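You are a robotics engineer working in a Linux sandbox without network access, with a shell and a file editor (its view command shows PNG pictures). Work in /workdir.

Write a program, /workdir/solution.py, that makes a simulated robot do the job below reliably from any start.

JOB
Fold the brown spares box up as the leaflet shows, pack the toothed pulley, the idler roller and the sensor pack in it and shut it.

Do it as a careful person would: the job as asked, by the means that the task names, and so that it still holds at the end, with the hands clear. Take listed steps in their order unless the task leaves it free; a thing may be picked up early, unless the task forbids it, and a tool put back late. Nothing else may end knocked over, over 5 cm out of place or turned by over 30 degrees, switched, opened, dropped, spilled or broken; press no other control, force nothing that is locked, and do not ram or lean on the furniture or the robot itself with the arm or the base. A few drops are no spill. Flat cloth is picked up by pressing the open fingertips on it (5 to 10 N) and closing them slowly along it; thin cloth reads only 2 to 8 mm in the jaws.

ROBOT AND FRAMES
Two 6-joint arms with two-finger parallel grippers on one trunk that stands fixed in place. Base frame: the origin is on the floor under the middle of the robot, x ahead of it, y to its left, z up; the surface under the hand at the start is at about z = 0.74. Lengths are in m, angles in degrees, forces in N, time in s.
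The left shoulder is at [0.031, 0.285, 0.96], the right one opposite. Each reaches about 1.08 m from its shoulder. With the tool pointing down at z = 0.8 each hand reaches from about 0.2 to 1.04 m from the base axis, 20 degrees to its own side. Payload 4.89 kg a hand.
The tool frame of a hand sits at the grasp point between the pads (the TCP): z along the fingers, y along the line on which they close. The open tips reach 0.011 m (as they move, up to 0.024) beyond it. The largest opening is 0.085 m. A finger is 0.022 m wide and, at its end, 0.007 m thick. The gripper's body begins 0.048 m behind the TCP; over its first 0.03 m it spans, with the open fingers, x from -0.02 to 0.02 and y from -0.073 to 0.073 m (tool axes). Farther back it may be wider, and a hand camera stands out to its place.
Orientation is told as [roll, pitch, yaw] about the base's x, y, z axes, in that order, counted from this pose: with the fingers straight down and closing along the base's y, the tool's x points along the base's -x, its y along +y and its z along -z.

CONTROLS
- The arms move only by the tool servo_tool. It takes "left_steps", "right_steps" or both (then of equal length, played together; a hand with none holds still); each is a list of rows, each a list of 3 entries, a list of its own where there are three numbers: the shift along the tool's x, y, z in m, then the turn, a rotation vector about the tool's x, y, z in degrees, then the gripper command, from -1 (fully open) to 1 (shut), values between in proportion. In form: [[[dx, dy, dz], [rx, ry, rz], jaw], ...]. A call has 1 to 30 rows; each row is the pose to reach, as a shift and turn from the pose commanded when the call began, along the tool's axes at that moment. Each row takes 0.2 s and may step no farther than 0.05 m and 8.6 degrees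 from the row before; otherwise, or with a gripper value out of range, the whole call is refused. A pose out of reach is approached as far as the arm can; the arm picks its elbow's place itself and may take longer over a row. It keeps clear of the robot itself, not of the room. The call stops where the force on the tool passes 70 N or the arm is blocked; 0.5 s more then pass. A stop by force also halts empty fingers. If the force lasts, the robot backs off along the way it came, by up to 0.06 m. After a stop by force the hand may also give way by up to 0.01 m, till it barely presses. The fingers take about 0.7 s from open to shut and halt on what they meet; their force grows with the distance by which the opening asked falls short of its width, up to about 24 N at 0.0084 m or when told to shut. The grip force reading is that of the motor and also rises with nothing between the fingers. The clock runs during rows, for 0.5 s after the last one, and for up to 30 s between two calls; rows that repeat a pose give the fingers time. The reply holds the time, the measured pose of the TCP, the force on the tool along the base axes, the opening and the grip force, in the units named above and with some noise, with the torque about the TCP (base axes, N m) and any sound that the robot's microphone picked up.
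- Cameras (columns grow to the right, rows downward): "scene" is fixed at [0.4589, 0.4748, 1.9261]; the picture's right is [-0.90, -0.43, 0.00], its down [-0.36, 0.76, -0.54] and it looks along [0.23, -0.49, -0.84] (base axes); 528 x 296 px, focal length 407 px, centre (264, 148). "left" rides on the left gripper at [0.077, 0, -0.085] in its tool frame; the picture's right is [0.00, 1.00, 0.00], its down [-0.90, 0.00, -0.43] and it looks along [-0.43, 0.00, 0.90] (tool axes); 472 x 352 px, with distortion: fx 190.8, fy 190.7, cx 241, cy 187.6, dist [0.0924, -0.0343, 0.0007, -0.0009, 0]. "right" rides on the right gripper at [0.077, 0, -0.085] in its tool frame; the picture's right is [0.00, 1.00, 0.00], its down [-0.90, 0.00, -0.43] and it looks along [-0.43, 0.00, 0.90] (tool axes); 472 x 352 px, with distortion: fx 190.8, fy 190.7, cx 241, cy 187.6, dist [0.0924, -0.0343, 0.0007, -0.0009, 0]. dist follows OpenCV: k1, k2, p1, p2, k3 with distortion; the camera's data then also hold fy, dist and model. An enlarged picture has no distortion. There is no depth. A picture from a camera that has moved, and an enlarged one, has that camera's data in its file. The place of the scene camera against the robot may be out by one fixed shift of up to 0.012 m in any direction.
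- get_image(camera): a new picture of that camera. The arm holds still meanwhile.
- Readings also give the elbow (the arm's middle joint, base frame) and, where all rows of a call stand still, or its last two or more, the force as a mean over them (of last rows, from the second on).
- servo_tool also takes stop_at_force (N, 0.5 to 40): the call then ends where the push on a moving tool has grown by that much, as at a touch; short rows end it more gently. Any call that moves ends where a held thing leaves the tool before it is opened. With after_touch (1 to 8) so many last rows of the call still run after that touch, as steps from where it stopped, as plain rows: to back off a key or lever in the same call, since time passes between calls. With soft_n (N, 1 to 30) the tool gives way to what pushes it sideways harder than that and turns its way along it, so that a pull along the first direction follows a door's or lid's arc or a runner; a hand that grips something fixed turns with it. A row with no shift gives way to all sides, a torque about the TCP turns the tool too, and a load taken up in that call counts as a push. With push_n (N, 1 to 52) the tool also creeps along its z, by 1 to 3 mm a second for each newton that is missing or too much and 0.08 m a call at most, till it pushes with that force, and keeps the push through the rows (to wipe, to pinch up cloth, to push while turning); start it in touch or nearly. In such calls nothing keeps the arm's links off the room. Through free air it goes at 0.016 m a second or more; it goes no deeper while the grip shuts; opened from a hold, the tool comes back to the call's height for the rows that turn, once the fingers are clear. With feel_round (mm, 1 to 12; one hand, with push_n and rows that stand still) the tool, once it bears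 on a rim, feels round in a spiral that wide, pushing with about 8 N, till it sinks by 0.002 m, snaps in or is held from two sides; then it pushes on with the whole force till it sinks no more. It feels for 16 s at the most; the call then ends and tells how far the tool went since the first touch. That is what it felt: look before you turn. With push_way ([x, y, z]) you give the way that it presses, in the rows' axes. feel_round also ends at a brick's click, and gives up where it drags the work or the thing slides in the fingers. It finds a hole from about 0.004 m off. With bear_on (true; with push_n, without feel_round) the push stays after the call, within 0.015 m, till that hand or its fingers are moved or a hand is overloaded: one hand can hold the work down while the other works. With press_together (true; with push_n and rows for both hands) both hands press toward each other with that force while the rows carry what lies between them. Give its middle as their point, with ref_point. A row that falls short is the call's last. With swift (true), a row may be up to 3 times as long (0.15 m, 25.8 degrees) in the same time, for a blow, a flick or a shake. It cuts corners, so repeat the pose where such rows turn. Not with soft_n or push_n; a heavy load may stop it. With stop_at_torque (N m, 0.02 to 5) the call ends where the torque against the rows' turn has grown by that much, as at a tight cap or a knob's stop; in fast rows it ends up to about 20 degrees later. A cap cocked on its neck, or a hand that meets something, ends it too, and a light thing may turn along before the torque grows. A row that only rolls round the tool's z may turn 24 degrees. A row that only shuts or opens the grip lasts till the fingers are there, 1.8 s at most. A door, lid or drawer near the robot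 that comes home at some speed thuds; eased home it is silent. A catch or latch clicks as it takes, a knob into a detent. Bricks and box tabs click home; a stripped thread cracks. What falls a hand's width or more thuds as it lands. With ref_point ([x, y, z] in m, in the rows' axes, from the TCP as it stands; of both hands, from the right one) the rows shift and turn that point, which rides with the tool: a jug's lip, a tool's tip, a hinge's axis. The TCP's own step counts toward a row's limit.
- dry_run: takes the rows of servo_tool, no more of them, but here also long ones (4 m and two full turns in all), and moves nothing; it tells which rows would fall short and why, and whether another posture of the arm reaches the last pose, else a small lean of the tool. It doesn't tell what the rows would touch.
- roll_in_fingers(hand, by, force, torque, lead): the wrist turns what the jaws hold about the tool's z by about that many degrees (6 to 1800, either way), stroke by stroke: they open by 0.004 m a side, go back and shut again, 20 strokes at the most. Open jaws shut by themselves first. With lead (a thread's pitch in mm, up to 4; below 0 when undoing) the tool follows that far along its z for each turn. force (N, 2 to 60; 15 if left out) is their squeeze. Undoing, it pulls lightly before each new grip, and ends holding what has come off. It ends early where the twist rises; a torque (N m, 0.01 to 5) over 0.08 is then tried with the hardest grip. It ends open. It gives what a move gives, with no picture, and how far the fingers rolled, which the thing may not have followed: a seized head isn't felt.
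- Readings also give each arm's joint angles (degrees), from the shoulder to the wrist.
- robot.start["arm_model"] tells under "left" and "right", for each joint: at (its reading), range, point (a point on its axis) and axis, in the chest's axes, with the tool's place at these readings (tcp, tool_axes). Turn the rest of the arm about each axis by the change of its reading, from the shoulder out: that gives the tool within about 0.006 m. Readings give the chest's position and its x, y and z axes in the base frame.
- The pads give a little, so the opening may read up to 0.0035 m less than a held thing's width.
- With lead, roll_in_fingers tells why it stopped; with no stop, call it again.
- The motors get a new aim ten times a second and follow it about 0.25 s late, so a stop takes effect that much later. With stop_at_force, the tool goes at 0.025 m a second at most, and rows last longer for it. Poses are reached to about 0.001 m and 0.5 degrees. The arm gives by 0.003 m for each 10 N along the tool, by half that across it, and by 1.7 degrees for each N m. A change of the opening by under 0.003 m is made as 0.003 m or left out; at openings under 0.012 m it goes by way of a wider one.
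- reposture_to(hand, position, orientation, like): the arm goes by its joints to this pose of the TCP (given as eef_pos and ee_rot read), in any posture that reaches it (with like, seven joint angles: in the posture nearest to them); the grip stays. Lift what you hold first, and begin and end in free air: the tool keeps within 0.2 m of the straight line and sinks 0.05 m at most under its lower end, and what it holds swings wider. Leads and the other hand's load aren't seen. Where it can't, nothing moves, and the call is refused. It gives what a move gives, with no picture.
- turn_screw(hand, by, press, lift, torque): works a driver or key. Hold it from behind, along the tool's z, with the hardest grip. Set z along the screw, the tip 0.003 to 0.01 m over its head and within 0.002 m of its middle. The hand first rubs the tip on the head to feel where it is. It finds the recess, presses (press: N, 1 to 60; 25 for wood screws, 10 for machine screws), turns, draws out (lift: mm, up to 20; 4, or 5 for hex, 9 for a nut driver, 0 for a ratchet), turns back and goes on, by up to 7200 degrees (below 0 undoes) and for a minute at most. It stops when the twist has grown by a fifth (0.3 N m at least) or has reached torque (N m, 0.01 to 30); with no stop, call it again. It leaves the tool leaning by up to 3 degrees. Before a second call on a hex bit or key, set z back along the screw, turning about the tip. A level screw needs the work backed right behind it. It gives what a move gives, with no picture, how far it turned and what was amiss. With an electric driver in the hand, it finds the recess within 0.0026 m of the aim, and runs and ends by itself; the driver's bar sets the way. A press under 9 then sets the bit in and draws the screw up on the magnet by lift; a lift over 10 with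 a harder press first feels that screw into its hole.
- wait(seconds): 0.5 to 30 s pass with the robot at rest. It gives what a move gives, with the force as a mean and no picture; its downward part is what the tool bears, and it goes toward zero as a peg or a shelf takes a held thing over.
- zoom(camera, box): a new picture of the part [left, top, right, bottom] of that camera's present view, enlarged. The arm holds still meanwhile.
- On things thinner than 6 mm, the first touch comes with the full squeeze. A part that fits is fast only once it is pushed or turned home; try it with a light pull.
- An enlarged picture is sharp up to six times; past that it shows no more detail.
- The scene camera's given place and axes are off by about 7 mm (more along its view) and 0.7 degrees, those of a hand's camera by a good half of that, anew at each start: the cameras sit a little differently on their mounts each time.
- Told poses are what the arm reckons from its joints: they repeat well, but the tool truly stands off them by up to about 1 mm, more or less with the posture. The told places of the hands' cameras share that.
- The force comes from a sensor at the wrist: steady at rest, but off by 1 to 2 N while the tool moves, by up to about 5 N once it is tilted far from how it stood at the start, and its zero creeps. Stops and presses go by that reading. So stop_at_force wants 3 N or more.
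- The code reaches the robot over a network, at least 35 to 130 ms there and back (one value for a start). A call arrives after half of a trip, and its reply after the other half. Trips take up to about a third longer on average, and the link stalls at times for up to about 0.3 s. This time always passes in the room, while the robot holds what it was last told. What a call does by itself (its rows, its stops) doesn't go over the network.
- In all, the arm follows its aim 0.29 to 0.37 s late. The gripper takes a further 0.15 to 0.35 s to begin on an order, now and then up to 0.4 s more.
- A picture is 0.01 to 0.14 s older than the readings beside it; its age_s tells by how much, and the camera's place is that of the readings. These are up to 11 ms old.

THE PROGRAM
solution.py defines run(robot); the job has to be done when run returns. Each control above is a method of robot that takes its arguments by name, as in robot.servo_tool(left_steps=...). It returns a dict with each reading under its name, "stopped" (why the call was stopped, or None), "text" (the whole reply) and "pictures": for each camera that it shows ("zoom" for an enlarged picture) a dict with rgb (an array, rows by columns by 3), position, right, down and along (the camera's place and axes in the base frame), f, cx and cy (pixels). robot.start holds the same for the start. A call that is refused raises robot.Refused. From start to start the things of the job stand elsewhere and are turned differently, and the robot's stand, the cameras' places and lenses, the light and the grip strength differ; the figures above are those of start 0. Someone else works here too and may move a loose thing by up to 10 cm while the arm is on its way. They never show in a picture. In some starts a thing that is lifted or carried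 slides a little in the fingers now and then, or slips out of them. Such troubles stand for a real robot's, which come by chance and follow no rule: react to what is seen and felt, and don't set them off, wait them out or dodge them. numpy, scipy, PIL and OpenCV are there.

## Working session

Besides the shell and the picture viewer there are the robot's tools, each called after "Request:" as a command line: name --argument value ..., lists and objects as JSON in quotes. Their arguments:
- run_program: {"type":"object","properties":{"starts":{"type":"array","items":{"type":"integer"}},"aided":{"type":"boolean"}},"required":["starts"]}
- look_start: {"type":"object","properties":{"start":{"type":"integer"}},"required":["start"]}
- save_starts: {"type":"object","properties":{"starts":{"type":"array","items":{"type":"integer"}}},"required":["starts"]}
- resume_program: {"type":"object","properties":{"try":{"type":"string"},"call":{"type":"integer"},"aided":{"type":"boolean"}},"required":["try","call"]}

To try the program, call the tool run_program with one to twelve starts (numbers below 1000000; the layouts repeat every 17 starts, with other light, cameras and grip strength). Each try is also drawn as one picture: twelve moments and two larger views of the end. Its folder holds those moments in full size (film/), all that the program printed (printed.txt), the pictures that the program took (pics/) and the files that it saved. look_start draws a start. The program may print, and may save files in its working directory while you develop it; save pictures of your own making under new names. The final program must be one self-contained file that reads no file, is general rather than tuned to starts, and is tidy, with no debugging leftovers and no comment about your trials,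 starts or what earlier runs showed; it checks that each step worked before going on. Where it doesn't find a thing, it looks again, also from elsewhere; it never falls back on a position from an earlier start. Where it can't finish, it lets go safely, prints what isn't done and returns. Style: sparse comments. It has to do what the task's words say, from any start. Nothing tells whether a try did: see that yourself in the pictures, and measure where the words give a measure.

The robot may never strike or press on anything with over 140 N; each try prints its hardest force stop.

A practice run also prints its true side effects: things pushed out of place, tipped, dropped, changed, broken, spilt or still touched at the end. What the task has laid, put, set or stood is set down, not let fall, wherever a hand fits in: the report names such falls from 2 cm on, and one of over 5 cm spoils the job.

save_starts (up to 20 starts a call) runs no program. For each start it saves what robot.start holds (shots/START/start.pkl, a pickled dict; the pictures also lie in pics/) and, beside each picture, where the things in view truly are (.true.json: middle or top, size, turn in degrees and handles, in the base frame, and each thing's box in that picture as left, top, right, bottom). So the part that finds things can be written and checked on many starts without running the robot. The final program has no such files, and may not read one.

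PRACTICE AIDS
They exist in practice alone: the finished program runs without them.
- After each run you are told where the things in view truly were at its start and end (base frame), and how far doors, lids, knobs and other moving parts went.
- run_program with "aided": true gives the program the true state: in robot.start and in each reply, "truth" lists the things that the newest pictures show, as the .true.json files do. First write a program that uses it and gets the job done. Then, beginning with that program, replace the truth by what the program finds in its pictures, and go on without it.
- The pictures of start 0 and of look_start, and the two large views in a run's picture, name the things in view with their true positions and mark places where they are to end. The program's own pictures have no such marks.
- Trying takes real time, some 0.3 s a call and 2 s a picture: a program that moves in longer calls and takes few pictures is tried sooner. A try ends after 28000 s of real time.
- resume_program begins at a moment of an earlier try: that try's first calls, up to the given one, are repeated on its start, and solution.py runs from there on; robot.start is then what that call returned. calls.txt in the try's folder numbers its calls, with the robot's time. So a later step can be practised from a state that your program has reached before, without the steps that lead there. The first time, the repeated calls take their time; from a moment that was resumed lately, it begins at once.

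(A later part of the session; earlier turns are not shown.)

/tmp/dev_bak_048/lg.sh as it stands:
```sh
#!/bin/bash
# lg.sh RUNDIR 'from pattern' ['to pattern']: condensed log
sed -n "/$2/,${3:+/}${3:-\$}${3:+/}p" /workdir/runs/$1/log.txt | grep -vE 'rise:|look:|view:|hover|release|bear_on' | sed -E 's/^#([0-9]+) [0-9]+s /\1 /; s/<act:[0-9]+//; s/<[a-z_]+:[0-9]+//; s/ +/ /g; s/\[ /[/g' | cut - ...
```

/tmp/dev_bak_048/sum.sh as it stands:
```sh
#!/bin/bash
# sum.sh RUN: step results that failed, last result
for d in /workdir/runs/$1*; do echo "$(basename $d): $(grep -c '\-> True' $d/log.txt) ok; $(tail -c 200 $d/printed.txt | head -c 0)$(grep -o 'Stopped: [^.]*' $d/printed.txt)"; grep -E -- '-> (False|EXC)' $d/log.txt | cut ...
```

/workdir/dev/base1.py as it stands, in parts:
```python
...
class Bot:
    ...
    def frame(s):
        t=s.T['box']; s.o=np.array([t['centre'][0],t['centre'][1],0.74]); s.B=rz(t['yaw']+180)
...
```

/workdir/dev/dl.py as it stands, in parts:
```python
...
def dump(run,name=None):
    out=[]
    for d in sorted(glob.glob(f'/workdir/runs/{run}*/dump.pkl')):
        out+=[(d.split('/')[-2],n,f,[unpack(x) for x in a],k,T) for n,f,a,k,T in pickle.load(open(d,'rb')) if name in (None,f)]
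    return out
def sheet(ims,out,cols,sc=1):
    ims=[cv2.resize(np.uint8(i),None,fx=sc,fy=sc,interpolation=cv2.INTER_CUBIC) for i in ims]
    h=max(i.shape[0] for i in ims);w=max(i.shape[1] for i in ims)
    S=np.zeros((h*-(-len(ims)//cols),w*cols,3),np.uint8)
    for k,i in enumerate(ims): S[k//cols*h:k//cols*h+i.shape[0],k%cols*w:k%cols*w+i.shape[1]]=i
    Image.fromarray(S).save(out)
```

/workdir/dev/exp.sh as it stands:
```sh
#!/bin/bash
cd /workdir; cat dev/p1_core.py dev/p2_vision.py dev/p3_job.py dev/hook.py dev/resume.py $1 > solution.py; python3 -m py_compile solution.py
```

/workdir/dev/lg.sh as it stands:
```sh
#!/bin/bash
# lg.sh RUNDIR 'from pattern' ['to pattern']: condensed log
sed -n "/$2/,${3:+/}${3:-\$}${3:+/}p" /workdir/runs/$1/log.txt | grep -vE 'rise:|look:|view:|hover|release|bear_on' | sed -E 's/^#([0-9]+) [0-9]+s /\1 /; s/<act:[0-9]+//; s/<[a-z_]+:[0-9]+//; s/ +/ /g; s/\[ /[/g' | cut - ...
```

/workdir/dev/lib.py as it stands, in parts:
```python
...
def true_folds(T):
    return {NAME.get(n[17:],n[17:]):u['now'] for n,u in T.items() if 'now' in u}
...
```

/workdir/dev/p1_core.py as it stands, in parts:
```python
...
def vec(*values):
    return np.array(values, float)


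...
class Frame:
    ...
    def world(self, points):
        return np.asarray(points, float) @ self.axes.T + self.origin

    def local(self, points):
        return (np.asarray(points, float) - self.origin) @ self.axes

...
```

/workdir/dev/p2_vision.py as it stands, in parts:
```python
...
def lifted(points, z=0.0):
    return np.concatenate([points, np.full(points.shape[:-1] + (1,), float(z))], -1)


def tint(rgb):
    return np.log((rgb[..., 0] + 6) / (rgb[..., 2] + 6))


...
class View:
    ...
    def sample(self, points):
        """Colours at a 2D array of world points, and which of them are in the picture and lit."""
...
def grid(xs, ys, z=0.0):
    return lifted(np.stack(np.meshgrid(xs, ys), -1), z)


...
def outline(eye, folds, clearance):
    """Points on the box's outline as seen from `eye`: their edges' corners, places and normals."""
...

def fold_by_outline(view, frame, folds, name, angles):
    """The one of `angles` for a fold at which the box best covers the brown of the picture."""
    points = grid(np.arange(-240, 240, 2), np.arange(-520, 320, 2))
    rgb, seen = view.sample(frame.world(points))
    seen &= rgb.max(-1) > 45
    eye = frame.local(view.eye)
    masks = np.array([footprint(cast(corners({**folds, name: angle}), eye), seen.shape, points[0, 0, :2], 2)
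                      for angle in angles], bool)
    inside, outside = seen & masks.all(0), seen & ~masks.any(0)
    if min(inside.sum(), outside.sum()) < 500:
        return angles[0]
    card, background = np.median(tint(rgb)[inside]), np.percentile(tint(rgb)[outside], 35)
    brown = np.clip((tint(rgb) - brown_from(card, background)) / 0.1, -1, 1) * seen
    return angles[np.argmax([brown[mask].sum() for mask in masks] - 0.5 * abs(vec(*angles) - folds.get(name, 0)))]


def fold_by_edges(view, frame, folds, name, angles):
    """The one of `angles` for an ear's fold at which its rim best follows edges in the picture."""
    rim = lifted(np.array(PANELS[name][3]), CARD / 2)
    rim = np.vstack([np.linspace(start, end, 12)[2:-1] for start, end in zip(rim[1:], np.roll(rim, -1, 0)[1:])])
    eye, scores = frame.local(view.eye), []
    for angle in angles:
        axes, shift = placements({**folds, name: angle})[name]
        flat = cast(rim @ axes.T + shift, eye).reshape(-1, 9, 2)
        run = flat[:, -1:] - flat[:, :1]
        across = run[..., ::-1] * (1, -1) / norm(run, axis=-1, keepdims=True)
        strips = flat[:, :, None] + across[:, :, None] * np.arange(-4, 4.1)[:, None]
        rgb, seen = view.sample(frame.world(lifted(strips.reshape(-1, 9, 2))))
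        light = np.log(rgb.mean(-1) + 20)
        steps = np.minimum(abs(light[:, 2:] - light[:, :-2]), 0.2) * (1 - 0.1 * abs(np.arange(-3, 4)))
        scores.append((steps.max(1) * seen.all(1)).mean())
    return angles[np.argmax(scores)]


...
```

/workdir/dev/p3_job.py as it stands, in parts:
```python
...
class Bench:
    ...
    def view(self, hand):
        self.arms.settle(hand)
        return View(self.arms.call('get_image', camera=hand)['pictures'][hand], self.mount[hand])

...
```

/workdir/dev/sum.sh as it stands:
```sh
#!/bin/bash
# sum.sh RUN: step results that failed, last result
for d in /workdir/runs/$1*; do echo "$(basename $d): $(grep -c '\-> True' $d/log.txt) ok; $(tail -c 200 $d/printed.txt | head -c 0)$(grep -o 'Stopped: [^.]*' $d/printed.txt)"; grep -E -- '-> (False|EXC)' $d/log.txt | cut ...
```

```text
truly, at the start (base frame, m): brown spares box middle [0.718, -0.161, 0.741], turned -172.0 degrees; toothed pulley middle [0.792, 0.236, 0.75], turned 114.0 degrees; brown spares box inside top [0.718, -0.163, 0.743], turned -172.0 degrees; idler roller middle [0.792, 0.08, 0.75], turned 80.0 degrees; sensor pack middle [0.978, 0.2, 0.75], turned 24.0 degrees; brown spares box right side middle [0.601, -0.177, 0.741], turned to 0.0 degrees (shut 90.0, open 0.0); brown spares box right front ear middle [0.586, -0.065, 0.741], turned to -0.0 degrees (shut 90.0, open 0.0); brown spares box right back ear middle [0.616, -0.288, 0.741], turned to 0.0 degrees (shut 90.0, open 0.0); brown spares box front wall middle [0.703, -0.049, 0.741], turned to -0.0 degrees (shut 90.0, open 0.0); brown spares box wall top middle [0.699, -0.019, 0.741], turned to -0.0 degrees (shut 90.0, open 0.0); brown spares box back wall middle [0.733, -0.273, 0.741], turned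 to -0.0 degrees (shut 90.0, open 0.0); brown spares box inner wall middle [0.695, 0.01, 0.741], turned to -0.0 degrees (shut 90.0, open 0.0); brown spares box right lid wing middle [0.641, -0.398, 0.741], turned to 0.0 degrees (shut 90.0, open 0.0)
truly, at the end (base frame, m): brown spares box middle [0.659, -0.143, 0.741], turned -179.0 degrees; toothed pulley middle [0.616, -0.136, 0.753], turned 114.0 degrees; brown spares box inside top [0.659, -0.144, 0.743], turned -179.0 degrees; idler roller middle [0.703, -0.133, 0.753], turned 79.0 degrees; sensor pack middle [0.659, -0.187, 0.753], turned 1.0 degrees; brown spares box back wall middle [0.661, -0.23, 0.768], turned to 87.5 degrees (shut 90.0, open 0.0); brown spares box right back ear middle [0.598, -0.228, 0.768], turned to 89.5 degrees (shut 90.0, open 0.0); brown spares box wall top middle [0.657, -0.059, 0.794], turned to 93.8 degrees (shut 90.0, open 0.0); brown spares box left back ear middle [0.723, -0.225, 0.768], turned to 89.5 degrees (shut 90.0, open 0.0); brown spares box front wall middle [0.657, -0.056, 0.768], turned to 89.5 degrees (shut 90.0, open 0.0)
truly, parts that move: brown spares box right side turns from 90 (shut) to 0 (open) degrees: 0 at the start, 0 to 150.7 on the way, 89.7 at the end; brown spares box right front ear turns from 90 (shut) to 0 (open) degrees: -0 at the start, -44 to 160.2 on the way, 89.6 at the end; brown spares box right back ear turns from 90 (shut) to 0 (open) degrees: 0 at the start, -44 to 155.8 on the way, 89.5 at the end; brown spares box front wall turns from 90 (shut) to 0 (open) degrees: -0 at the start, -0.1 to 90.5 on the way, 89.5 at the end; brown spares box wall top turns from 90 (shut) to 0 (open) degrees: -0 at the start, -0.2 to 96.9 on the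 way, 93.8 at the end; brown spares box back wall turns from 90 (shut) to 0 (open) degrees: -0 at the start, -0.2 to 90.5 on the way, 87.5 at the end; brown spares box inner wall turns from 90 (shut) to 0 (open) degrees: -0 at the start, -0 to 109.3 on the way, 85.4 at the end; brown spares box right lid wing turns from 90 (shut) to 0 (open) degrees: 0 at the start, 0 to 161.5 on the way, 94.9 at the end

start 15: the program ran to its end; ended at 1017 s after 590 calls; force stops 0; side effects: none; picture: runs/054_start15/film.png
truly, at the start (base frame, m): brown spares box middle [0.74, -0.046, 0.741], turned -174.0 degrees; toothed pulley middle [0.667, 0.23, 0.75], turned -75.0 degrees; brown spares box inside top [0.74, -0.047, 0.743], turned -174.0 degrees; idler roller middle [0.576, 0.181, 0.75], turned -96.0 degrees; sensor pack middle [0.734, 0.313, 0.75], turned -44.0 degrees; brown spares box right side middle [0.623, -0.057, 0.741], turned to 0.0 degrees (shut 90.0, open 0.0); brown spares box right back ear middle [0.634, -0.169, 0.741], turned to 0.0 degrees (shut 90.0, open 0.0); brown spares box right front ear middle [0.612, 0.055, 0.741], turned to -0.0 degrees (shut 90.0, open 0.0); brown spares box back wall middle [0.751, -0.158, 0.741], turned to -0.0 degrees (shut 90.0, open 0.0); brown spares box right lid wing middle [0.655, -0.28, 0.741], turned to 0.0 degrees (shut 90.0, open 0.0); brown spares box front wall middle [0.729, 0.067, 0.741], turned to -0.0 degrees (shut 90.0, open 0.0); brown spares box wall top middle [0.726, 0.097, 0.741], turned to -0.0 degrees (shut 90.0, open 0.0); brown spares box inner wall middle [0.723, 0.126, 0.741], turned to -0.0 degrees (shut 90.0, open 0.0); brown spares box lid middle [0.762,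 -0.266, 0.741], turned to 0.0 degrees (shut 90.0, open 0.0); brown spares box left side middle [0.858, -0.034, 0.741], turned to 0.0 degrees (shut 90.0, open 0.0); brown spares box left back ear middle [0.869, -0.146, 0.741], turned to 0.0 degrees (shut 90.0, open 0.0)
truly, at the end (base frame, m): brown spares box middle [0.555, -0.142, 0.741], turned -179.0 degrees; toothed pulley middle [0.512, -0.133, 0.753], turned -74.0 degrees; brown spares box inside top [0.555, -0.144, 0.743], turned -179.0 degrees; idler roller middle [0.599, -0.132, 0.753], turned -98.0 degrees; sensor pack middle [0.554, -0.184, 0.753], turned 0.0 degrees; brown spares box back wall middle [0.556, -0.23, 0.768], turned to 87.6 degrees (shut 90.0, open 0.0); brown spares box right back ear middle [0.493, -0.226, 0.768], turned to 89.5 degrees (shut 90.0, open 0.0); brown spares box wall top middle [0.554, -0.058, 0.794], turned to 93.7 degrees (shut 90.0, open 0.0); brown spares box left back ear middle [0.618, -0.225, 0.768], turned to 89.7 degrees (shut 90.0, open 0.0); brown spares box front wall middle [0.554, -0.055, 0.768], turned to 89.5 degrees (shut 90.0, open 0.0)
truly, parts that move: brown spares box right side turns from 90 (shut) to 0 (open) degrees: 0 at the start, 0 to 151.9 on the way, 89.7 at the end; brown spares box right back ear turns from 90 (shut) to 0 (open) degrees: 0 at the start, -48.5 to 155.1 on the way, 89.5 at the end; brown spares box right front ear turns from 90 (shut) to 0 (open) degrees: -0 at the start, -48.5 to 158.5 on the way, 89.6 at the end; brown spares box back wall turns from 90 (shut) to 0 (open) degrees: -0 at the start, -0.2 to 90.5 on the way, 87.6 at the end; brown spares box right lid wing turns from 90 (shut) to 0 (open) degrees: 0 at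 the start, 0 to 163.8 on the way, 96.7 at the end; brown spares box front wall turns from 90 (shut) to 0 (open) degrees: -0 at the start, -0.1 to 90.5 on the way, 89.5 at the end; brown spares box wall top turns from 90 (shut) to 0 (open) degrees: -0 at the start, -0.3 to 96.9 on the way, 93.7 at the end; brown spares box inner wall turns from 90 (shut) to 0 (open) degrees: -0 at the start, -0 to 110 on the way, 85.5 at the end

start 16: the program ran to its end; ended at 998 s after 613 calls; force stops 0; side effects: none; picture: runs/054_start16/film.png
truly, at the start (base frame, m): brown spares box middle [0.722, -0.175, 0.741], turned 175.0 degrees; toothed pulley middle [0.565, 0.09, 0.75], turned -47.0 degrees; brown spares box inside top [0.722, -0.177, 0.743], turned 175.0 degrees; idler roller middle [0.734, 0.143, 0.75], turned -60.0 degrees; sensor pack middle [0.651, 0.13, 0.75], turned -178.0 degrees; brown spares box back wall middle [0.711, -0.288, 0.741], turned to -0.0 degrees (shut 90.0, open 0.0); brown spares box lid middle [0.701, -0.395, 0.741], turned to 0.0 degrees (shut 90.0, open 0.0); brown spares box right back ear middle [0.594, -0.276, 0.741], turned to 0.0 degrees (shut 90.0, open 0.0); brown spares box right lid wing middle [0.594, -0.388, 0.741], turned to 0.0 degrees (shut 90.0, open 0.0); brown spares box left back ear middle [0.829, -0.298, 0.741], turned to 0.0 degrees (shut 90.0, open 0.0); brown spares box left lid wing middle [0.808, -0.409, 0.741], turned to 0.0 degrees (shut 90.0, open 0.0); brown spares box lid flap middle [0.691, -0.498, 0.741], turned to 0.0 degrees (shut 90.0, open 0.0); brown spares box right side middle [0.605, -0.164, 0.741], turned to 0.0 degrees (shut 90.0, open 0.0); brown spares box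 left side middle [0.84, -0.186, 0.741], turned to 0.0 degrees (shut 90.0, open 0.0); leaflet middle [0.989, -0.175, 0.873], turned -85.0 degrees; brown spares box front wall middle [0.733, -0.062, 0.741], turned to -0.0 degrees (shut 90.0, open 0.0)
truly, at the end (base frame, m): brown spares box middle [0.554, -0.143, 0.741], turned 180.0 degrees; toothed pulley middle [0.512, -0.134, 0.753], turned -48.0 degrees; brown spares box inside top [0.554, -0.145, 0.743], turned 180.0 degrees; idler roller middle [0.599, -0.134, 0.753], turned -60.0 degrees; sensor pack middle [0.555, -0.186, 0.753], turned -180.0 degrees; brown spares box back wall middle [0.554, -0.231, 0.768], turned to 87.6 degrees (shut 90.0, open 0.0); brown spares box right back ear middle [0.491, -0.227, 0.768], turned to 89.5 degrees (shut 90.0, open 0.0); brown spares box wall top middle [0.555, -0.06, 0.794], turned to 93.8 degrees (shut 90.0, open 0.0); brown spares box left back ear middle [0.616, -0.227, 0.768], turned to 89.5 degrees (shut 90.0, open 0.0); brown spares box front wall middle [0.555, -0.056, 0.768], turned to 89.5 degrees (shut 90.0, open 0.0); brown spares box lid flap middle [0.555, -0.068, 0.775], turned to 88.1 degrees (shut 90.0, open 0.0)
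truly, parts that move: brown spares box back wall turns from 90 (shut) to 0 (open) degrees: -0 at the start, -0.2 to 90.5 on the way, 87.6 at the end; brown spares box lid turns from 90 (shut) to 0 (open) degrees: 0 at the start, -0.4 to 91.5 on the way, 91.5 at the end; brown spares box right back ear turns from 90 (shut) to 0 (open) degrees: 0 at the start, -44.2 to 155.2 on the way, 89.5 at the end; brown spares box right lid wing turns from 90 (shut) to 0 (open) degrees: 0 at the start, 0 to 161.8 on the way, 95.2 at the end; brown spares box left back ear turns from 90 (shut) to 0 (open) degrees: 0 at the start, -40.1 to 154.2 on the way, 89.5 at the end; brown spares box left lid wing turns from 90 (shut) to 0 (open) degrees: 0 at the start, 0 to 163.4 on the way, 96.1 at the end; brown spares box lid flap turns from 90 (shut) to 0 (open) degrees: 0 at the start, -0.1 to 111.7 on the way, 88.1 at the end; brown spares box right side turns from 90 (shut) to 0 (open) degrees: 0 at the start, 0 to 150.8 on the way, 89.7 at the end
```

```bash
cd /workdir; dev/sum.sh 054
```

```text
054_start10: 21 ok; 
054_start11: 7 ok; Stopped: could not set the sides upright
    == set the sides upright -> False #288 NB=92 NS=88 NF=92 FB=89 FF=91 FS=88
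    == set the sides upright -> False #301 NB=92 NS=88 NF=92 FB=89 FF=91 FS=88
    == set the sides upright -> False #314 NB=92 NS=88 NF=92 FB=89 FF=91 FS=88
054_start12: 21 ok; 
054_start14: 21 ok; 
054_start15: 21 ok; 
054_start16: 21 ok; 
054_start2: 21 ok; 
054_start4: 21 ok; 
    == pack the toothed pulley -> False #463 BW=26 NB=92 NS=90 LID=4 FB=92 NW=97 FS=90 FW=90 FWg=96 NF=90 WT=94 IW=85 FL=57 FF=90
054_start5: 21 ok; 
054_start6: 21 ok; 
    == pack the idler roller -> False #553 NB=92 NW=96 NS=90 BW=26 LID=4 NF=90 FL=58 FB=90 FW=90 FWg=95 FS=90 WT=94 IW=85 FF=90
054_start7: 21 ok; 
054_start9: 21 ok; 
```

```bash
cd /workdir; dev/lg.sh 054_start11 '== set the sides upright$' | grep -E 'fit_box|fold_by|==' | head -12 | cut -c1-170; echo; dev/lg.sh 054_start4 '== pack the toothed pulley$' '== pack the toothed pulley ->' | head -40 | cut -c1-150; echo;  dev/lg.sh 054_start6 '== pack the idler roller$' '== pack the idler roller ->' | head -40 | cut -c1-150
```

```text
== set the sides upright
 fit_box [609.3 -149.1 739.5] 0.0 err[-0.7 0.9 0. ] NS=79/78 NF=90/92 NB=94/92 FS=79/78 FF=93/91 FB=92/89
 fit_box [609.3 -149.2 739.5] 0.1 err[-0.7 0.8 0.1] NS=90/88 NF=91/92 NB=94/92 FS=88/88 FF=94/91 FB=92/89
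 fold_by_outline near side 67 true 88.2
== set the sides upright -> False #288 NB=92 NS=88 NF=92 FB=89 FF=91 FS=88
== set the sides upright
 fit_box [609.2 -149.2 739.5] 0.0 err[-0.8 0.8 0. ] NS=89/88 NF=90/92 NB=94/92 FS=88/88 FF=94/91 FB=92/89
 fit_box [609.2 -149.4 739.5] 0.1 err[-0.8 0.6 0.1] NS=89/88 NF=90/92 NB=94/92 FS=88/88 FF=94/91 FB=92/89
 fold_by_outline near side 69 true 88.2
== set the sides upright -> False #301 NB=92 NS=88 NF=92 FB=89 FF=91 FS=88
== set the sides upright
 fit_box [609.2 -149.2 739.5] 0.1 err[-0.8 0.8 0.1] NS=89/88 NF=90/92 NB=94/92 FS=88/88 FF=94/91 FB=92/89

== pack the toothed pulley
 fit_box [559.1 -138.9 740. ] 0.6 err[-0.9 0.1 0.6] NB=95/92 FB=95/92 NW=99/97 FWg=97/96 FL=60/57 BW=21/26 LID=11/4
442 pick:885 L[55.7 346.4 152.6] F[0.5 -0.7 -0.1] g85 
 find_item toothed pulley span 130 [620. 198.] 0 true [0.621, 0.197, 0.75] 137.0 tilt 0
445 pick:888 L[64. 336.1 67.6] F[0.9 0.1 0.8] g85 
 find_item toothed pulley span 30 [620. 197.] 0 true [0.621, 0.197, 0.75] 137.0 tilt 0
448 pick:900 L[64.6 335. 62.3] F[0.6 0.4 0.6] g68 
449 pick:901 L[64.5 334.8 37. ] F[1. -0. 1.1] g68 
451 pick:903 L[63.7 336. 7.4] F[0.7 0.3 0.5] g68 
452 pick:905 L[63.7 336. -0.4] F[0.8 0.3 0.5] g41 
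453 carry:930 L[63.9 335.7 29.3] F[1.3 0.1 -0.6] g41 
454 carry:930 L[64.1 335.7 29.5] F[1.2 -0.3 -0.7] g41 
455 carry:930 L[-14.1 199.9 29.3] F[1.3 -0. 0.4] g0 STOP stopped in row 9 (left hand): the held thing left the tool; 
456 carry:930 L[-43.2 150.4 29.1] F[1. 0.4 0.4] g0 
 fit_box [559.5 -139. 740. ] 0.5 err[-0.5 0. 0.5] NB=95/92 FB=95/92 NW=99/97 FWg=96/96 FL=60/57 BW=21/26 LID=12/4
 find_item toothed pulley span 90 NONE true [0.569, 0.118, 0.75] 134.0 tilt 0
461 find_items:843 L[72.9 307.8 290.8] F[1. -0.2 0.2] g85 
 find_item toothed pulley span 300 [568. 118.] 0 true [0.569, 0.118, 0.75] 134.0 tilt 0
== pack the toothed pulley -> False #463 BW=26 NB=92 NS=90 LID=4 FB=92 NW=97 FS=90 FW=90 FWg=96 NF=90 WT=94 IW=85 FL=57 FF=90
== pack the toothed pulley
 fit_box [559.1 -138.9 740. ] 0.5 err[-0.9 0.1 0.5] NB=96/92 FB=96/92 NW=99/97 FWg=97/96 FL=60/57 BW=21/26 LID=12/4
467 pick:885 L[1.1 267. 151.1] F[0.7 -0.5 0.1] g85 
 find_item toothed pulley span 130 [568. 118.] 0 true [0.569, 0.118, 0.75] 134.0 tilt 0
470 pick:888 L[10.7 256.8 67.9] F[1. -0.3 0.6] g85 
 find_item toothed pulley span 30 [568. 118.] 0 true [0.569, 0.118, 0.75] 134.0 tilt 0
473 pick:900 L[10.9 256.9 62.2] F[0.8 0.1 0.9] g68 
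474 pick:901 L[11.4 256.8 37.5] F[0.6 -0.2 0.4] g68 
476 pick:903 L[11.6 256.8 7.7] F[0.9 0.3 1.1] g68 
477 pick:905 L[11.5 256.8 -0.2] F[0.6 -0. 0.8] g41 
478 carry:930 L[10.9 257.2 29.6] F[0.5 -0. -0.8] g41 
479 carry:930 L[10.8 257.2 29.6] F[0.5 0.1 -0.9] g41 
480 carry:930 L[-43.3 150.4 29.5] F[1. 0.7 -0.5] g41 
481 carry:930 L[-43.2 140.4 67.4] F[1.3 -0.2 -0.9] g41 
482 carry:930 L[-44. 10.5 67.6] F[1. 0.4 -0.2] g41 
483 carry:934 L[-44. 10.1 18.8] F[1.1 -0. 0.3] g41 
485 carry:938 L[-43.6 10. 4.9] F[1.2 -0. 0.9] g41 STOP stopped in row 12 (left hand): the force on the tool changed 
486 carry:939 L[-43.6 10. 9.7] F[1.2 -0. 0.4] g55 
487 carry:940 L[-44. 10.1 39.3] F[0.8 0.3 0.3] g55 
 fit_box [559.3 -138.9 740. ] 0.6 err[-0.7 0.1 0.6] NB=95/92 FB=96/92 NW=99/97 FWg=96/96 FL=60/57 BW=21/26 LID=11/4
 find_item toothed pulley span 90 [515.3 -128.9] 0 true [0.516, -0.13, 0.753] 135.0 tilt 0

== pack the idler roller
 fit_box [659.5 -145.3 740. ] -1.0 err[-1.5 -0.4 0. ] NB=95/92 FB=95/90 NW=100/96 FWg=96/95 FL=60/58 BW=22/26 LID=10/4
534 pick:885 L[33.5 300.5 152.4] F[0.3 -2.3 0.4] g85 
 find_item idler roller span 130 [708. 144.] 0 true [0.71, 0.143, 0.75] -34.0 tilt 0
537 pick:888 L[43.9 290.4 68.5] F[0.9 -1.2 0.1] g85 
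 find_item idler roller span 30 [708. 144.] 0 true [0.71, 0.143, 0.75] -34.0 tilt 0
540 pick:900 L[44. 290.6 60.9] F[0.3 -0.8 -0.4] g64 
541 pick:901 L[44.3 290.4 36.7] F[-0.3 -0.8 0.6] g64 
543 pick:903 L[43.3 289.6 6.7] F[0.6 -0.7 0.9] g64 
544 pick:905 L[43.4 289.7 0.1] F[0.2 -0.7 0.5] g38 
545 carry:930 L[43.4 289.9 30.2] F[-0.8 -0.8 -0.7] g18 STOP stopped in row 2 (left hand): the held thing left the tool; 
546 carry:930 L[43.3 289.9 30. ] F[-0.8 -0.9 -0.4] g0 
 fit_box [659.4 -145.5 740. ] -1.0 err[-1.6 -0.5 0. ] NB=95/92 FB=95/90 NW=100/96 FWg=97/95 FL=60/58 BW=21/26 LID=12/4
 find_item idler roller span 90 NONE true [0.709, 0.143, 0.75] -42.0 tilt 0
551 find_items:843 L[64.4 316.6 290.9] F[-0.3 -0.8 -0.2] g85 
 find_item idler roller span 300 [706. 144.] 0 true [0.709, 0.143, 0.75] -42.0 tilt 0
== pack the idler roller -> False #553 NB=92 NW=96 NS=90 BW=26 LID=4 NF=90 FL=58 FB=90 FW=90 FWg=95 FS=90 WT=94 IW=85 FF=90
== pack the idler roller
 fit_box [659.5 -145.1 740. ] -1.1 err[-1.5 -0.1 -0.1] NB=95/92 FB=95/90 NW=99/96 FWg=96/95 FL=60/58 BW=22/26 LID=11/4
557 pick:885 L[32.1 297.6 151.7] F[0.5 -1.4 0.1] g85 
 find_item idler roller span 130 [708. 144.] 0 true [0.709, 0.143, 0.75] -42.0 tilt 0
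560 pick:888 L[43. 290. 67.9] F[0.1 0. 0.6] g85 
 find_item idler roller span 30 [707. 144.] 0 true [0.709, 0.143, 0.75] -42.0 tilt 0
563 pick:900 L[42.9 290.7 61.1] F[-0.6 -1.1 0.7] g64 
564 pick:901 L[42.3 290.7 36.2] F[-0.1 -0.9 -0.1] g64 
566 pick:903 L[42.1 289.4 6.8] F[0.3 -1. 1.1] g64 
567 pick:905 L[42.1 289.4 0.2] F[0.2 -0.6 1. ] g37 
568 carry:930 L[41.5 289.7 30.2] F[-0.5 -1.3 -1.2] g37 
569 carry:930 L[41.6 289.7 30.2] F[-0.4 -1.2 -1.4] g37 
570 carry:930 L[44.4 151. 30.5] F[-0.1 -0.9 -0.7] g37 
571 carry:930 L[44. 140.9 68.9] F[-0.1 -0.7 -0.5] g37 
572 carry:930 L[44.7 11.3 69.2] F[0.7 -0.3 -0.1] g37 
573 carry:934 L[45. 11.6 20.1] F[-0.5 -0.9 0.8] g37 
575 carry:938 L[44.6 10.5 3.2] F[-0.9 -0.9 0.9] g37 STOP stopped in row 13 (left hand): the force on the tool changed 
576 carry:939 L[44.6 10.5 7.2] F[-0.9 -1.1 0.5] g51 
577 carry:940 L[44.4 10.8 37.1] F[0.2 -1.4 -0.7] g51 
 fit_box [659.4 -145.1 740. ] -1.0 err[-1.6 -0.1 0. ] NB=94/92 FB=94/90 NW=99/96 FWg=97/95 FL=60/58 BW=22/26 LID=11/4
 find_item idler roller span 90 [705.4 -133.1] 0 true [0.706, -0.135, 0.753] -45.0 tilt 0
== pack the idler roller -> True #581 NB=92 NW=96 NS=90 BW=26 LID=4 NF=90 FL=58 FB=90 FW=90 FWg=95 FS=90 WT=94 IW=85 FF=90
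```

```bash
cd /workdir; for d in runs/054*; do echo "$(basename $d): $(grep fold_by_ $d/log.txt | sed -E 's/.*(outline|edges) ([a-z ]+) (-?[0-9]+) true ([-0-9.None]+).*/\3\/\4/' | sed -E 's/\.[0-9]//' | tr '\n' ' ')"; done; grep fold_by_ runs/054_start2/log.txt | sed -E 's/.*(outline|edges) ([a-z ]+) -?[0-9]+ true.*/\2/' | tr '\n' ','; cat dev/dl.py
```

```text
054_start10: 87/88 90/86 81/78 94/90 82/80 92/90 80/77 94/91 79/78 94/92 90/89 90/86 46/46 92/89 92/89 99/96 99/96 60/61 25/25 91/91 
054_start11: 87/87 90/86 81/79 92/89 80/79 94/91 81/77 92/91 67/78 90/91 67/88 69/88 67/88 
054_start12: 87/89 90/86 80/78 94/91 79/79 94/92 81/78 94/91 79/78 94/92 90/89 90/87 46/45 92/89 92/89 96/95 99/96 60/61 27/28 91/91 
054_start14: 90/88 90/86 81/78 90/88 81/79 94/91 80/77 94/91 80/78 96/94 89/88 89/87 46/46 94/89 94/89 96/95 99/96 60/61 25/26 91/91 
054_start15: 87/88 90/86 81/77 96/91 82/81 92/90 80/77 94/90 79/78 94/92 88/89 89/86 46/45 92/89 90/89 99/96 96/94 60/61 25/26 91/91 
054_start16: 87/88 87/87 82/79 90/90 79/78 92/91 80/78 92/91 79/78 94/91 89/88 91/88 46/46 92/89 90/89 96/95 99/96 60/61 25/26 91/91 
054_start2: 87/88 90/86 81/79 92/89 80/79 94/92 80/77 94/91 79/78 94/93 88/88 90/87 46/46 92/89 94/89 96/95 99/96 60/62 29/26 91/92 
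054_start4: 87/88 87/86 81/78 94/91 79/80 94/92 81/77 94/91 78/79 92/92 89/89 90/87 44/45 92/89 92/89 99/97 96/95 60/62 27/26 91/92 
054_start5: 87/87 90/87 81/80 92/89 80/80 92/91 82/78 96/92 80/78 94/92 89/88 91/88 46/45 90/89 90/89 96/95 99/96 57/60 26/24 91/91 
054_start6: 87/88 87/85 81/77 94/90 80/80 94/92 81/77 92/90 80/78 94/92 91/89 88/86 44/44 92/89 92/89 99/96 96/95 60/61 28/26 91/92 
054_start7: 87/88 90/86 81/79 92/90 81/80 94/91 80/77 94/91 78/78 96/93 89/89 89/87 44/45 94/89 94/89 96/95 99/96 60/61 28/26 91/90 
054_start9: 90/88 90/85 81/77 94/90 83/81 94/90 81/77 94/91 78/78 94/92 89/89 88/86 46/46 92/89 92/89 99/97 96/95 60/61 25/26 91/91 
near side,far side,far side,far back ear,near side,near back ear,far side,far front ear,near side,near front ear,near side,far side,front wall,front wall,front wall,near wing,far wing,flap,back wall,lid,exec(open('/workdir/dev/lib.py').read())
def unpack(x):
    if isinstance(x,tuple) and x and x[0]=='view': return View(x[1],x[2])
    if isinstance(x,tuple) and x and x[0]=='frame': return Frame(*x[1:])
    if isinstance(x,list): return [unpack(y) for y in x]
    return x
def dump(run,name=None):
    out=[]
    for d in sorted(glob.glob(f'/workdir/runs/{run}*/dump.pkl')):
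        out+=[(d.split('/')[-2],n,f,[unpack(x) for x in a],k,T) for n,f,a,k,T in pickle.load(open(d,'rb')) if name in (None,f)]
    return out
def sheet(ims,out,cols,sc=1):
    ims=[cv2.resize(np.uint8(i),None,fx=sc,fy=sc,interpolation=cv2.INTER_CUBIC) for i in ims]
    h=max(i.shape[0] for i in ims);w=max(i.shape[1] for i in ims)
    S=np.zeros((h*-(-len(ims)//cols),w*cols,3),np.uint8)
    for k,i in enumerate(ims): S[k//cols*h:k//cols*h+i.shape[0],k%cols*w:k%cols*w+i.shape[1]]=i
    Image.fromarray(S).save(out)
```

```bash
cd /workdir; cat > /tmp/v.py <<'EOF'
exec(open('/workdir/dev/dl.py').read())
D=[d for d in dump('054_start11','fold_by_outline') if d[3][3]=='near side']
ims=[]
for r,n,f,a,k,T in (D[0],D[3]):
    v,F,folds=a[:3]
    pts=grid(np.arange(-240,240,1.),np.arange(-250,260,1.)); rgb,seen=v.sample(F.world(pts))
    t=tint(rgb); ims+=[v.rgb, np.dstack([np.clip(t*255,0,255)*seen]*3)[::-1]]
sheet(ims,'/tmp/m.png',4,0.8)
EOF
python3 /tmp/v.py
```

```text
(no output)
```

View /tmp/m.png

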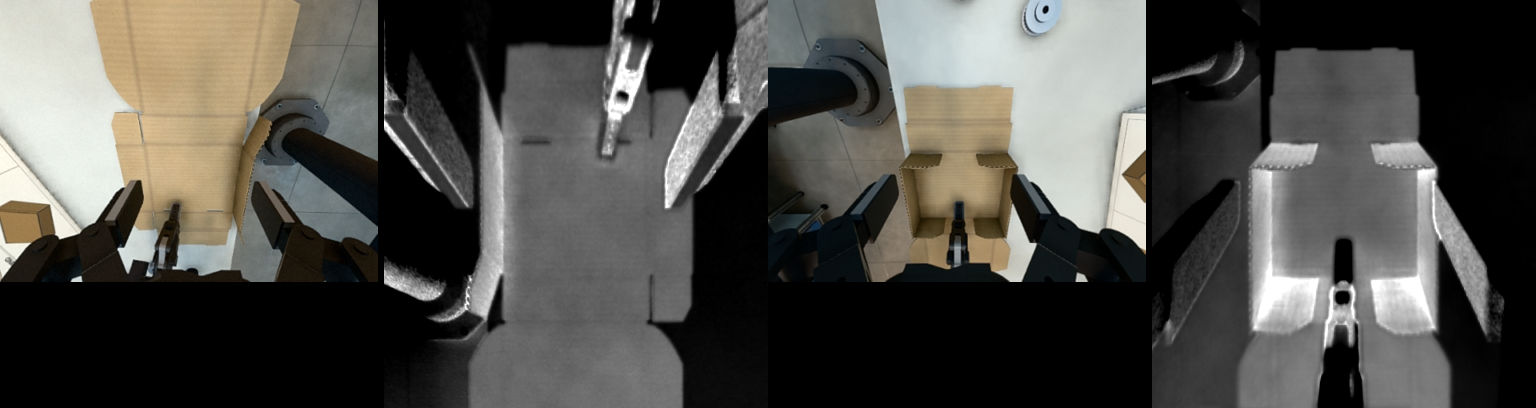

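```bash
cd /workdir; cat > /tmp/v.py <<'EOF'
exec(open('/workdir/dev/dl.py').read())
from multiprocessing import Pool
def new(view, frame, folds, name, angles, d=2.5, cap=0.3, pen=0.08):
    scores=[]
    for angle in angles:
        _, places, normals = outline(frame.local(view.eye), {**folds, name: angle}, 4)
        rgb, seen = view.sample(frame.world(lifted(places[:, None] + normals[:, None] * vec(-d, d)[:, None])))
        usable = seen.all(1) & (rgb.max(-1) > (30, 45)).all(1)
        scores.append((np.clip(-np.diff(tint(rgb[usable])), 0, cap) - pen).sum() - 0.002*abs(angle - folds.get(name, 0)))
    return angles[np.argmax(scores)]
D=dump('05[4]','fold_by_outline')+dump('04[48]','fold_by_outline')+dump('046','fold_by_outline')
def one(i):
    r,n,f,a,k,T=D[i]; t=true_folds(T).get(a[3])
    if t is None: return None
    return r,n,a[3],t,fold_by_outline(*a),new(*a),new(*a,d=3.5),new(*a,d=3,cap=0.2,pen=0.07)
with Pool(8) as p: R=[x for x in p.map(one,range(len(D))) if x]
for name in sorted({r[2] for r in R}):
    E=np.array([[x-r[3] for x in r[4:]] for r in R if r[2]==name])
    print(name,len(E),'min',E.min(0),'max',E.max(0),'med',np.median(E,0))
for r in R:
    if max(abs(x-r[3]) for x in r[4:])>7: print(r)
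EOF
nproc; time python3 /tmp/v.py
```

```text
2
back wall 15 min [-1.4 -3.  -2.  -2. ] max [2.9 2.9 1.9 2.2] med [-0.6  0.4 -0.6 -0.6]
far side 69 min [-0.4 -0.7 -0.7 -1.1] max [4.1 5.3 6.9 6.9] med [2.9 2.9 3.5 3.6]
far wing 15 min [ 0.2 -0.6 -0.6 -2.2] max [3.  1.5 1.5 1.5] med [ 2.4  0.   0.  -0.1]
flap 15 min [-6.1 -6.1 -6.1 -9.1] max [-1.  -1.  -3.5 -3.9] med [-1.7 -4.5 -4.5 -4.5]
front wall 47 min [-2.9 -2.9 -3.6 -2.9] max [6.5 8.5 4.5 3.8] med [ 2.4 -0.1 -1.5 -1.5]
lid 15 min [-1.4 -1.4 -1.4 -1.4] max [0.2 2.8 2.8 0.2] med [-0.6  0.1  0.1 -0.5]
near side 72 min [-21.2  -1.9  -2.3  -2.9] max [2.2 5.4 6.2 6.1] med [-0.25  0.55  0.55 -0.25]
near wing 15 min [ 0.1 -0.4 -1.2 -2. ] max [3.3 6.1 6.1 6.1] med [ 1.8  1.8  0.4 -0.3]
('054_start11', 275, 'near side', 78.3, 67, 80, 80, 79)
('054_start11', 288, 'near side', 88.2, 67, 91, 91, 91)
('054_start11', 301, 'near side', 88.2, 69, 91, 91, 88)
('054_start11', 314, 'near side', 88.2, 67, 91, 91, 91)
('054_start2', 310, 'front wall', 89.5, 94, 98, 88, 88)
('054_start7', 328, 'front wall', 89.5, 94, 98, 88, 88)
('048_start13', 484, 'flap', 60.1, 54, 54, 54, 51)
real	6m10.357s
user	12m2.538s
sys	0m2.445s
```

```bash
cd /workdir; python3 - <<'EOF'
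p='dev/p2_vision.py'; s=open(p).read()
a=s.index("def fold_by_outline"); b=s.index("def fold_by_edges")
s=s[:a]+'''def fold_by_outline(view, frame, folds, name, angles):
    """The one of `angles` for a fold at which the box's outline best follows the rim of the brown."""
    def score(angle):
        _, places, normals = outline(frame.local(view.eye), {**folds, name: angle}, 4)
        rgb, seen = view.sample(frame.world(lifted(places[:, None] + normals[:, None] * [[-3], [3]])))
        usable = seen.all(1) & (rgb.max(-1) > (30, 45)).all(1)
        return (np.clip(-np.diff(tint(rgb[usable])), 0, 0.3) - 0.08).sum() - 0.002 * abs(angle - folds.get(name, 0))

    return max(angles, key=score)


'''+s[b:]
open(p,'w').write(s)
EOF
cat > dev/moved.py <<'EOF'
import sys,re,glob
# jumps of the true places between two sightings with no grip in between
for d in sorted(glob.glob(f'/workdir/runs/{sys.argv[1]}*')):
    last={}; out=[]; n=0
    for l in open(d+'/log.txt'):
        m=re.match(r'#(\d+)',l); n=int(m.group(1)) if m else n
        if ' carry:' in l.split('<')[0]: last={}
        m=re.search(r'find_item (\w+ \w+) span (\d+).*true \[([-\d.]+), ([-\d.]+)',l)
        if m:
            p=(float(m.group(3)),float(m.group(4))); q=last.get(m.group(1))
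            if q and abs(p[0]-q[0])+abs(p[1]-q[1])>0.004: out.append(f'#{n} {m.group(1)} {q}->{p}')
            last[m.group(1)]=p
        if 'held thing' in l and 'carry' in l: out.append(f'#{n} slip')
        m=re.search(r' box\[ *([-\d.]+) +([-\d.]+)',l)
        if m and max(abs(float(m.group(1))),abs(float(m.group(2))))>12 and not re.search('drag|calibrate|survey|stand_by|find_items',l): out.append(f'#{n} box {m.group(1)},{m.group(2)} {l.split()[2][:30]}')
    print(d.split('/')[-1], 'drags',sum('touch' not in l and bool(re.search(r'drag:\d+',l)) for l in open(d+'/log.txt')), '; '.join(out)[:400])
EOF
python3 dev/moved.py 054; python3 dev/moved.py 048
```

```text
054_start10 drags 19 #94 box 7.,-14. rise:614<glance:693
054_start11 drags 18 
054_start12 drags 18 #39 box 20.,-11. rise:614<glance:693
054_start14 drags 9 
054_start15 drags 18 #61 box 13.,4. rise:614<glance:693
054_start16 drags 18 
054_start2 drags 18 
054_start4 drags 9 #455 slip
054_start5 drags 18 #61 box 13.,5. rise:614<glance:693
054_start6 drags 18 #28 idler roller (0.636, 0.096)->(0.719, 0.092); #87 box 19.,-5. rise:614<glance:693; #545 slip
054_start7 drags 18 #60 box 14.,2. rise:614<glance:693
054_start9 drags 27 #61 box 44.,-6. rise:614<glance:693; #79 box 14.,1. rise:614<glance:693
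048_start0 drags 27 #83 box 21.,-73. rise:611<look:694; #101 box 9.,-13. rise:611<look:694
048_start1 drags 18 #61 box 8.,-19. rise:611<look:694
048_start13 drags 28 #81 box 33.,-80. rise:611<look:694; #99 box 13.,-12. rise:611<look:694
048_start8 drags 18 
```

```bash
cd /workdir; sed -n '/#19 /,/#48 /p' runs/054_start6/log.txt | sed -E 's/<act:[0-9]+//; s/ +/ /g' | cut -c1-150; grep -n -i 'someone\|moved' runs/054_start6/printed.txt runs/054_start6/calls.txt | head
```

```text
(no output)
```

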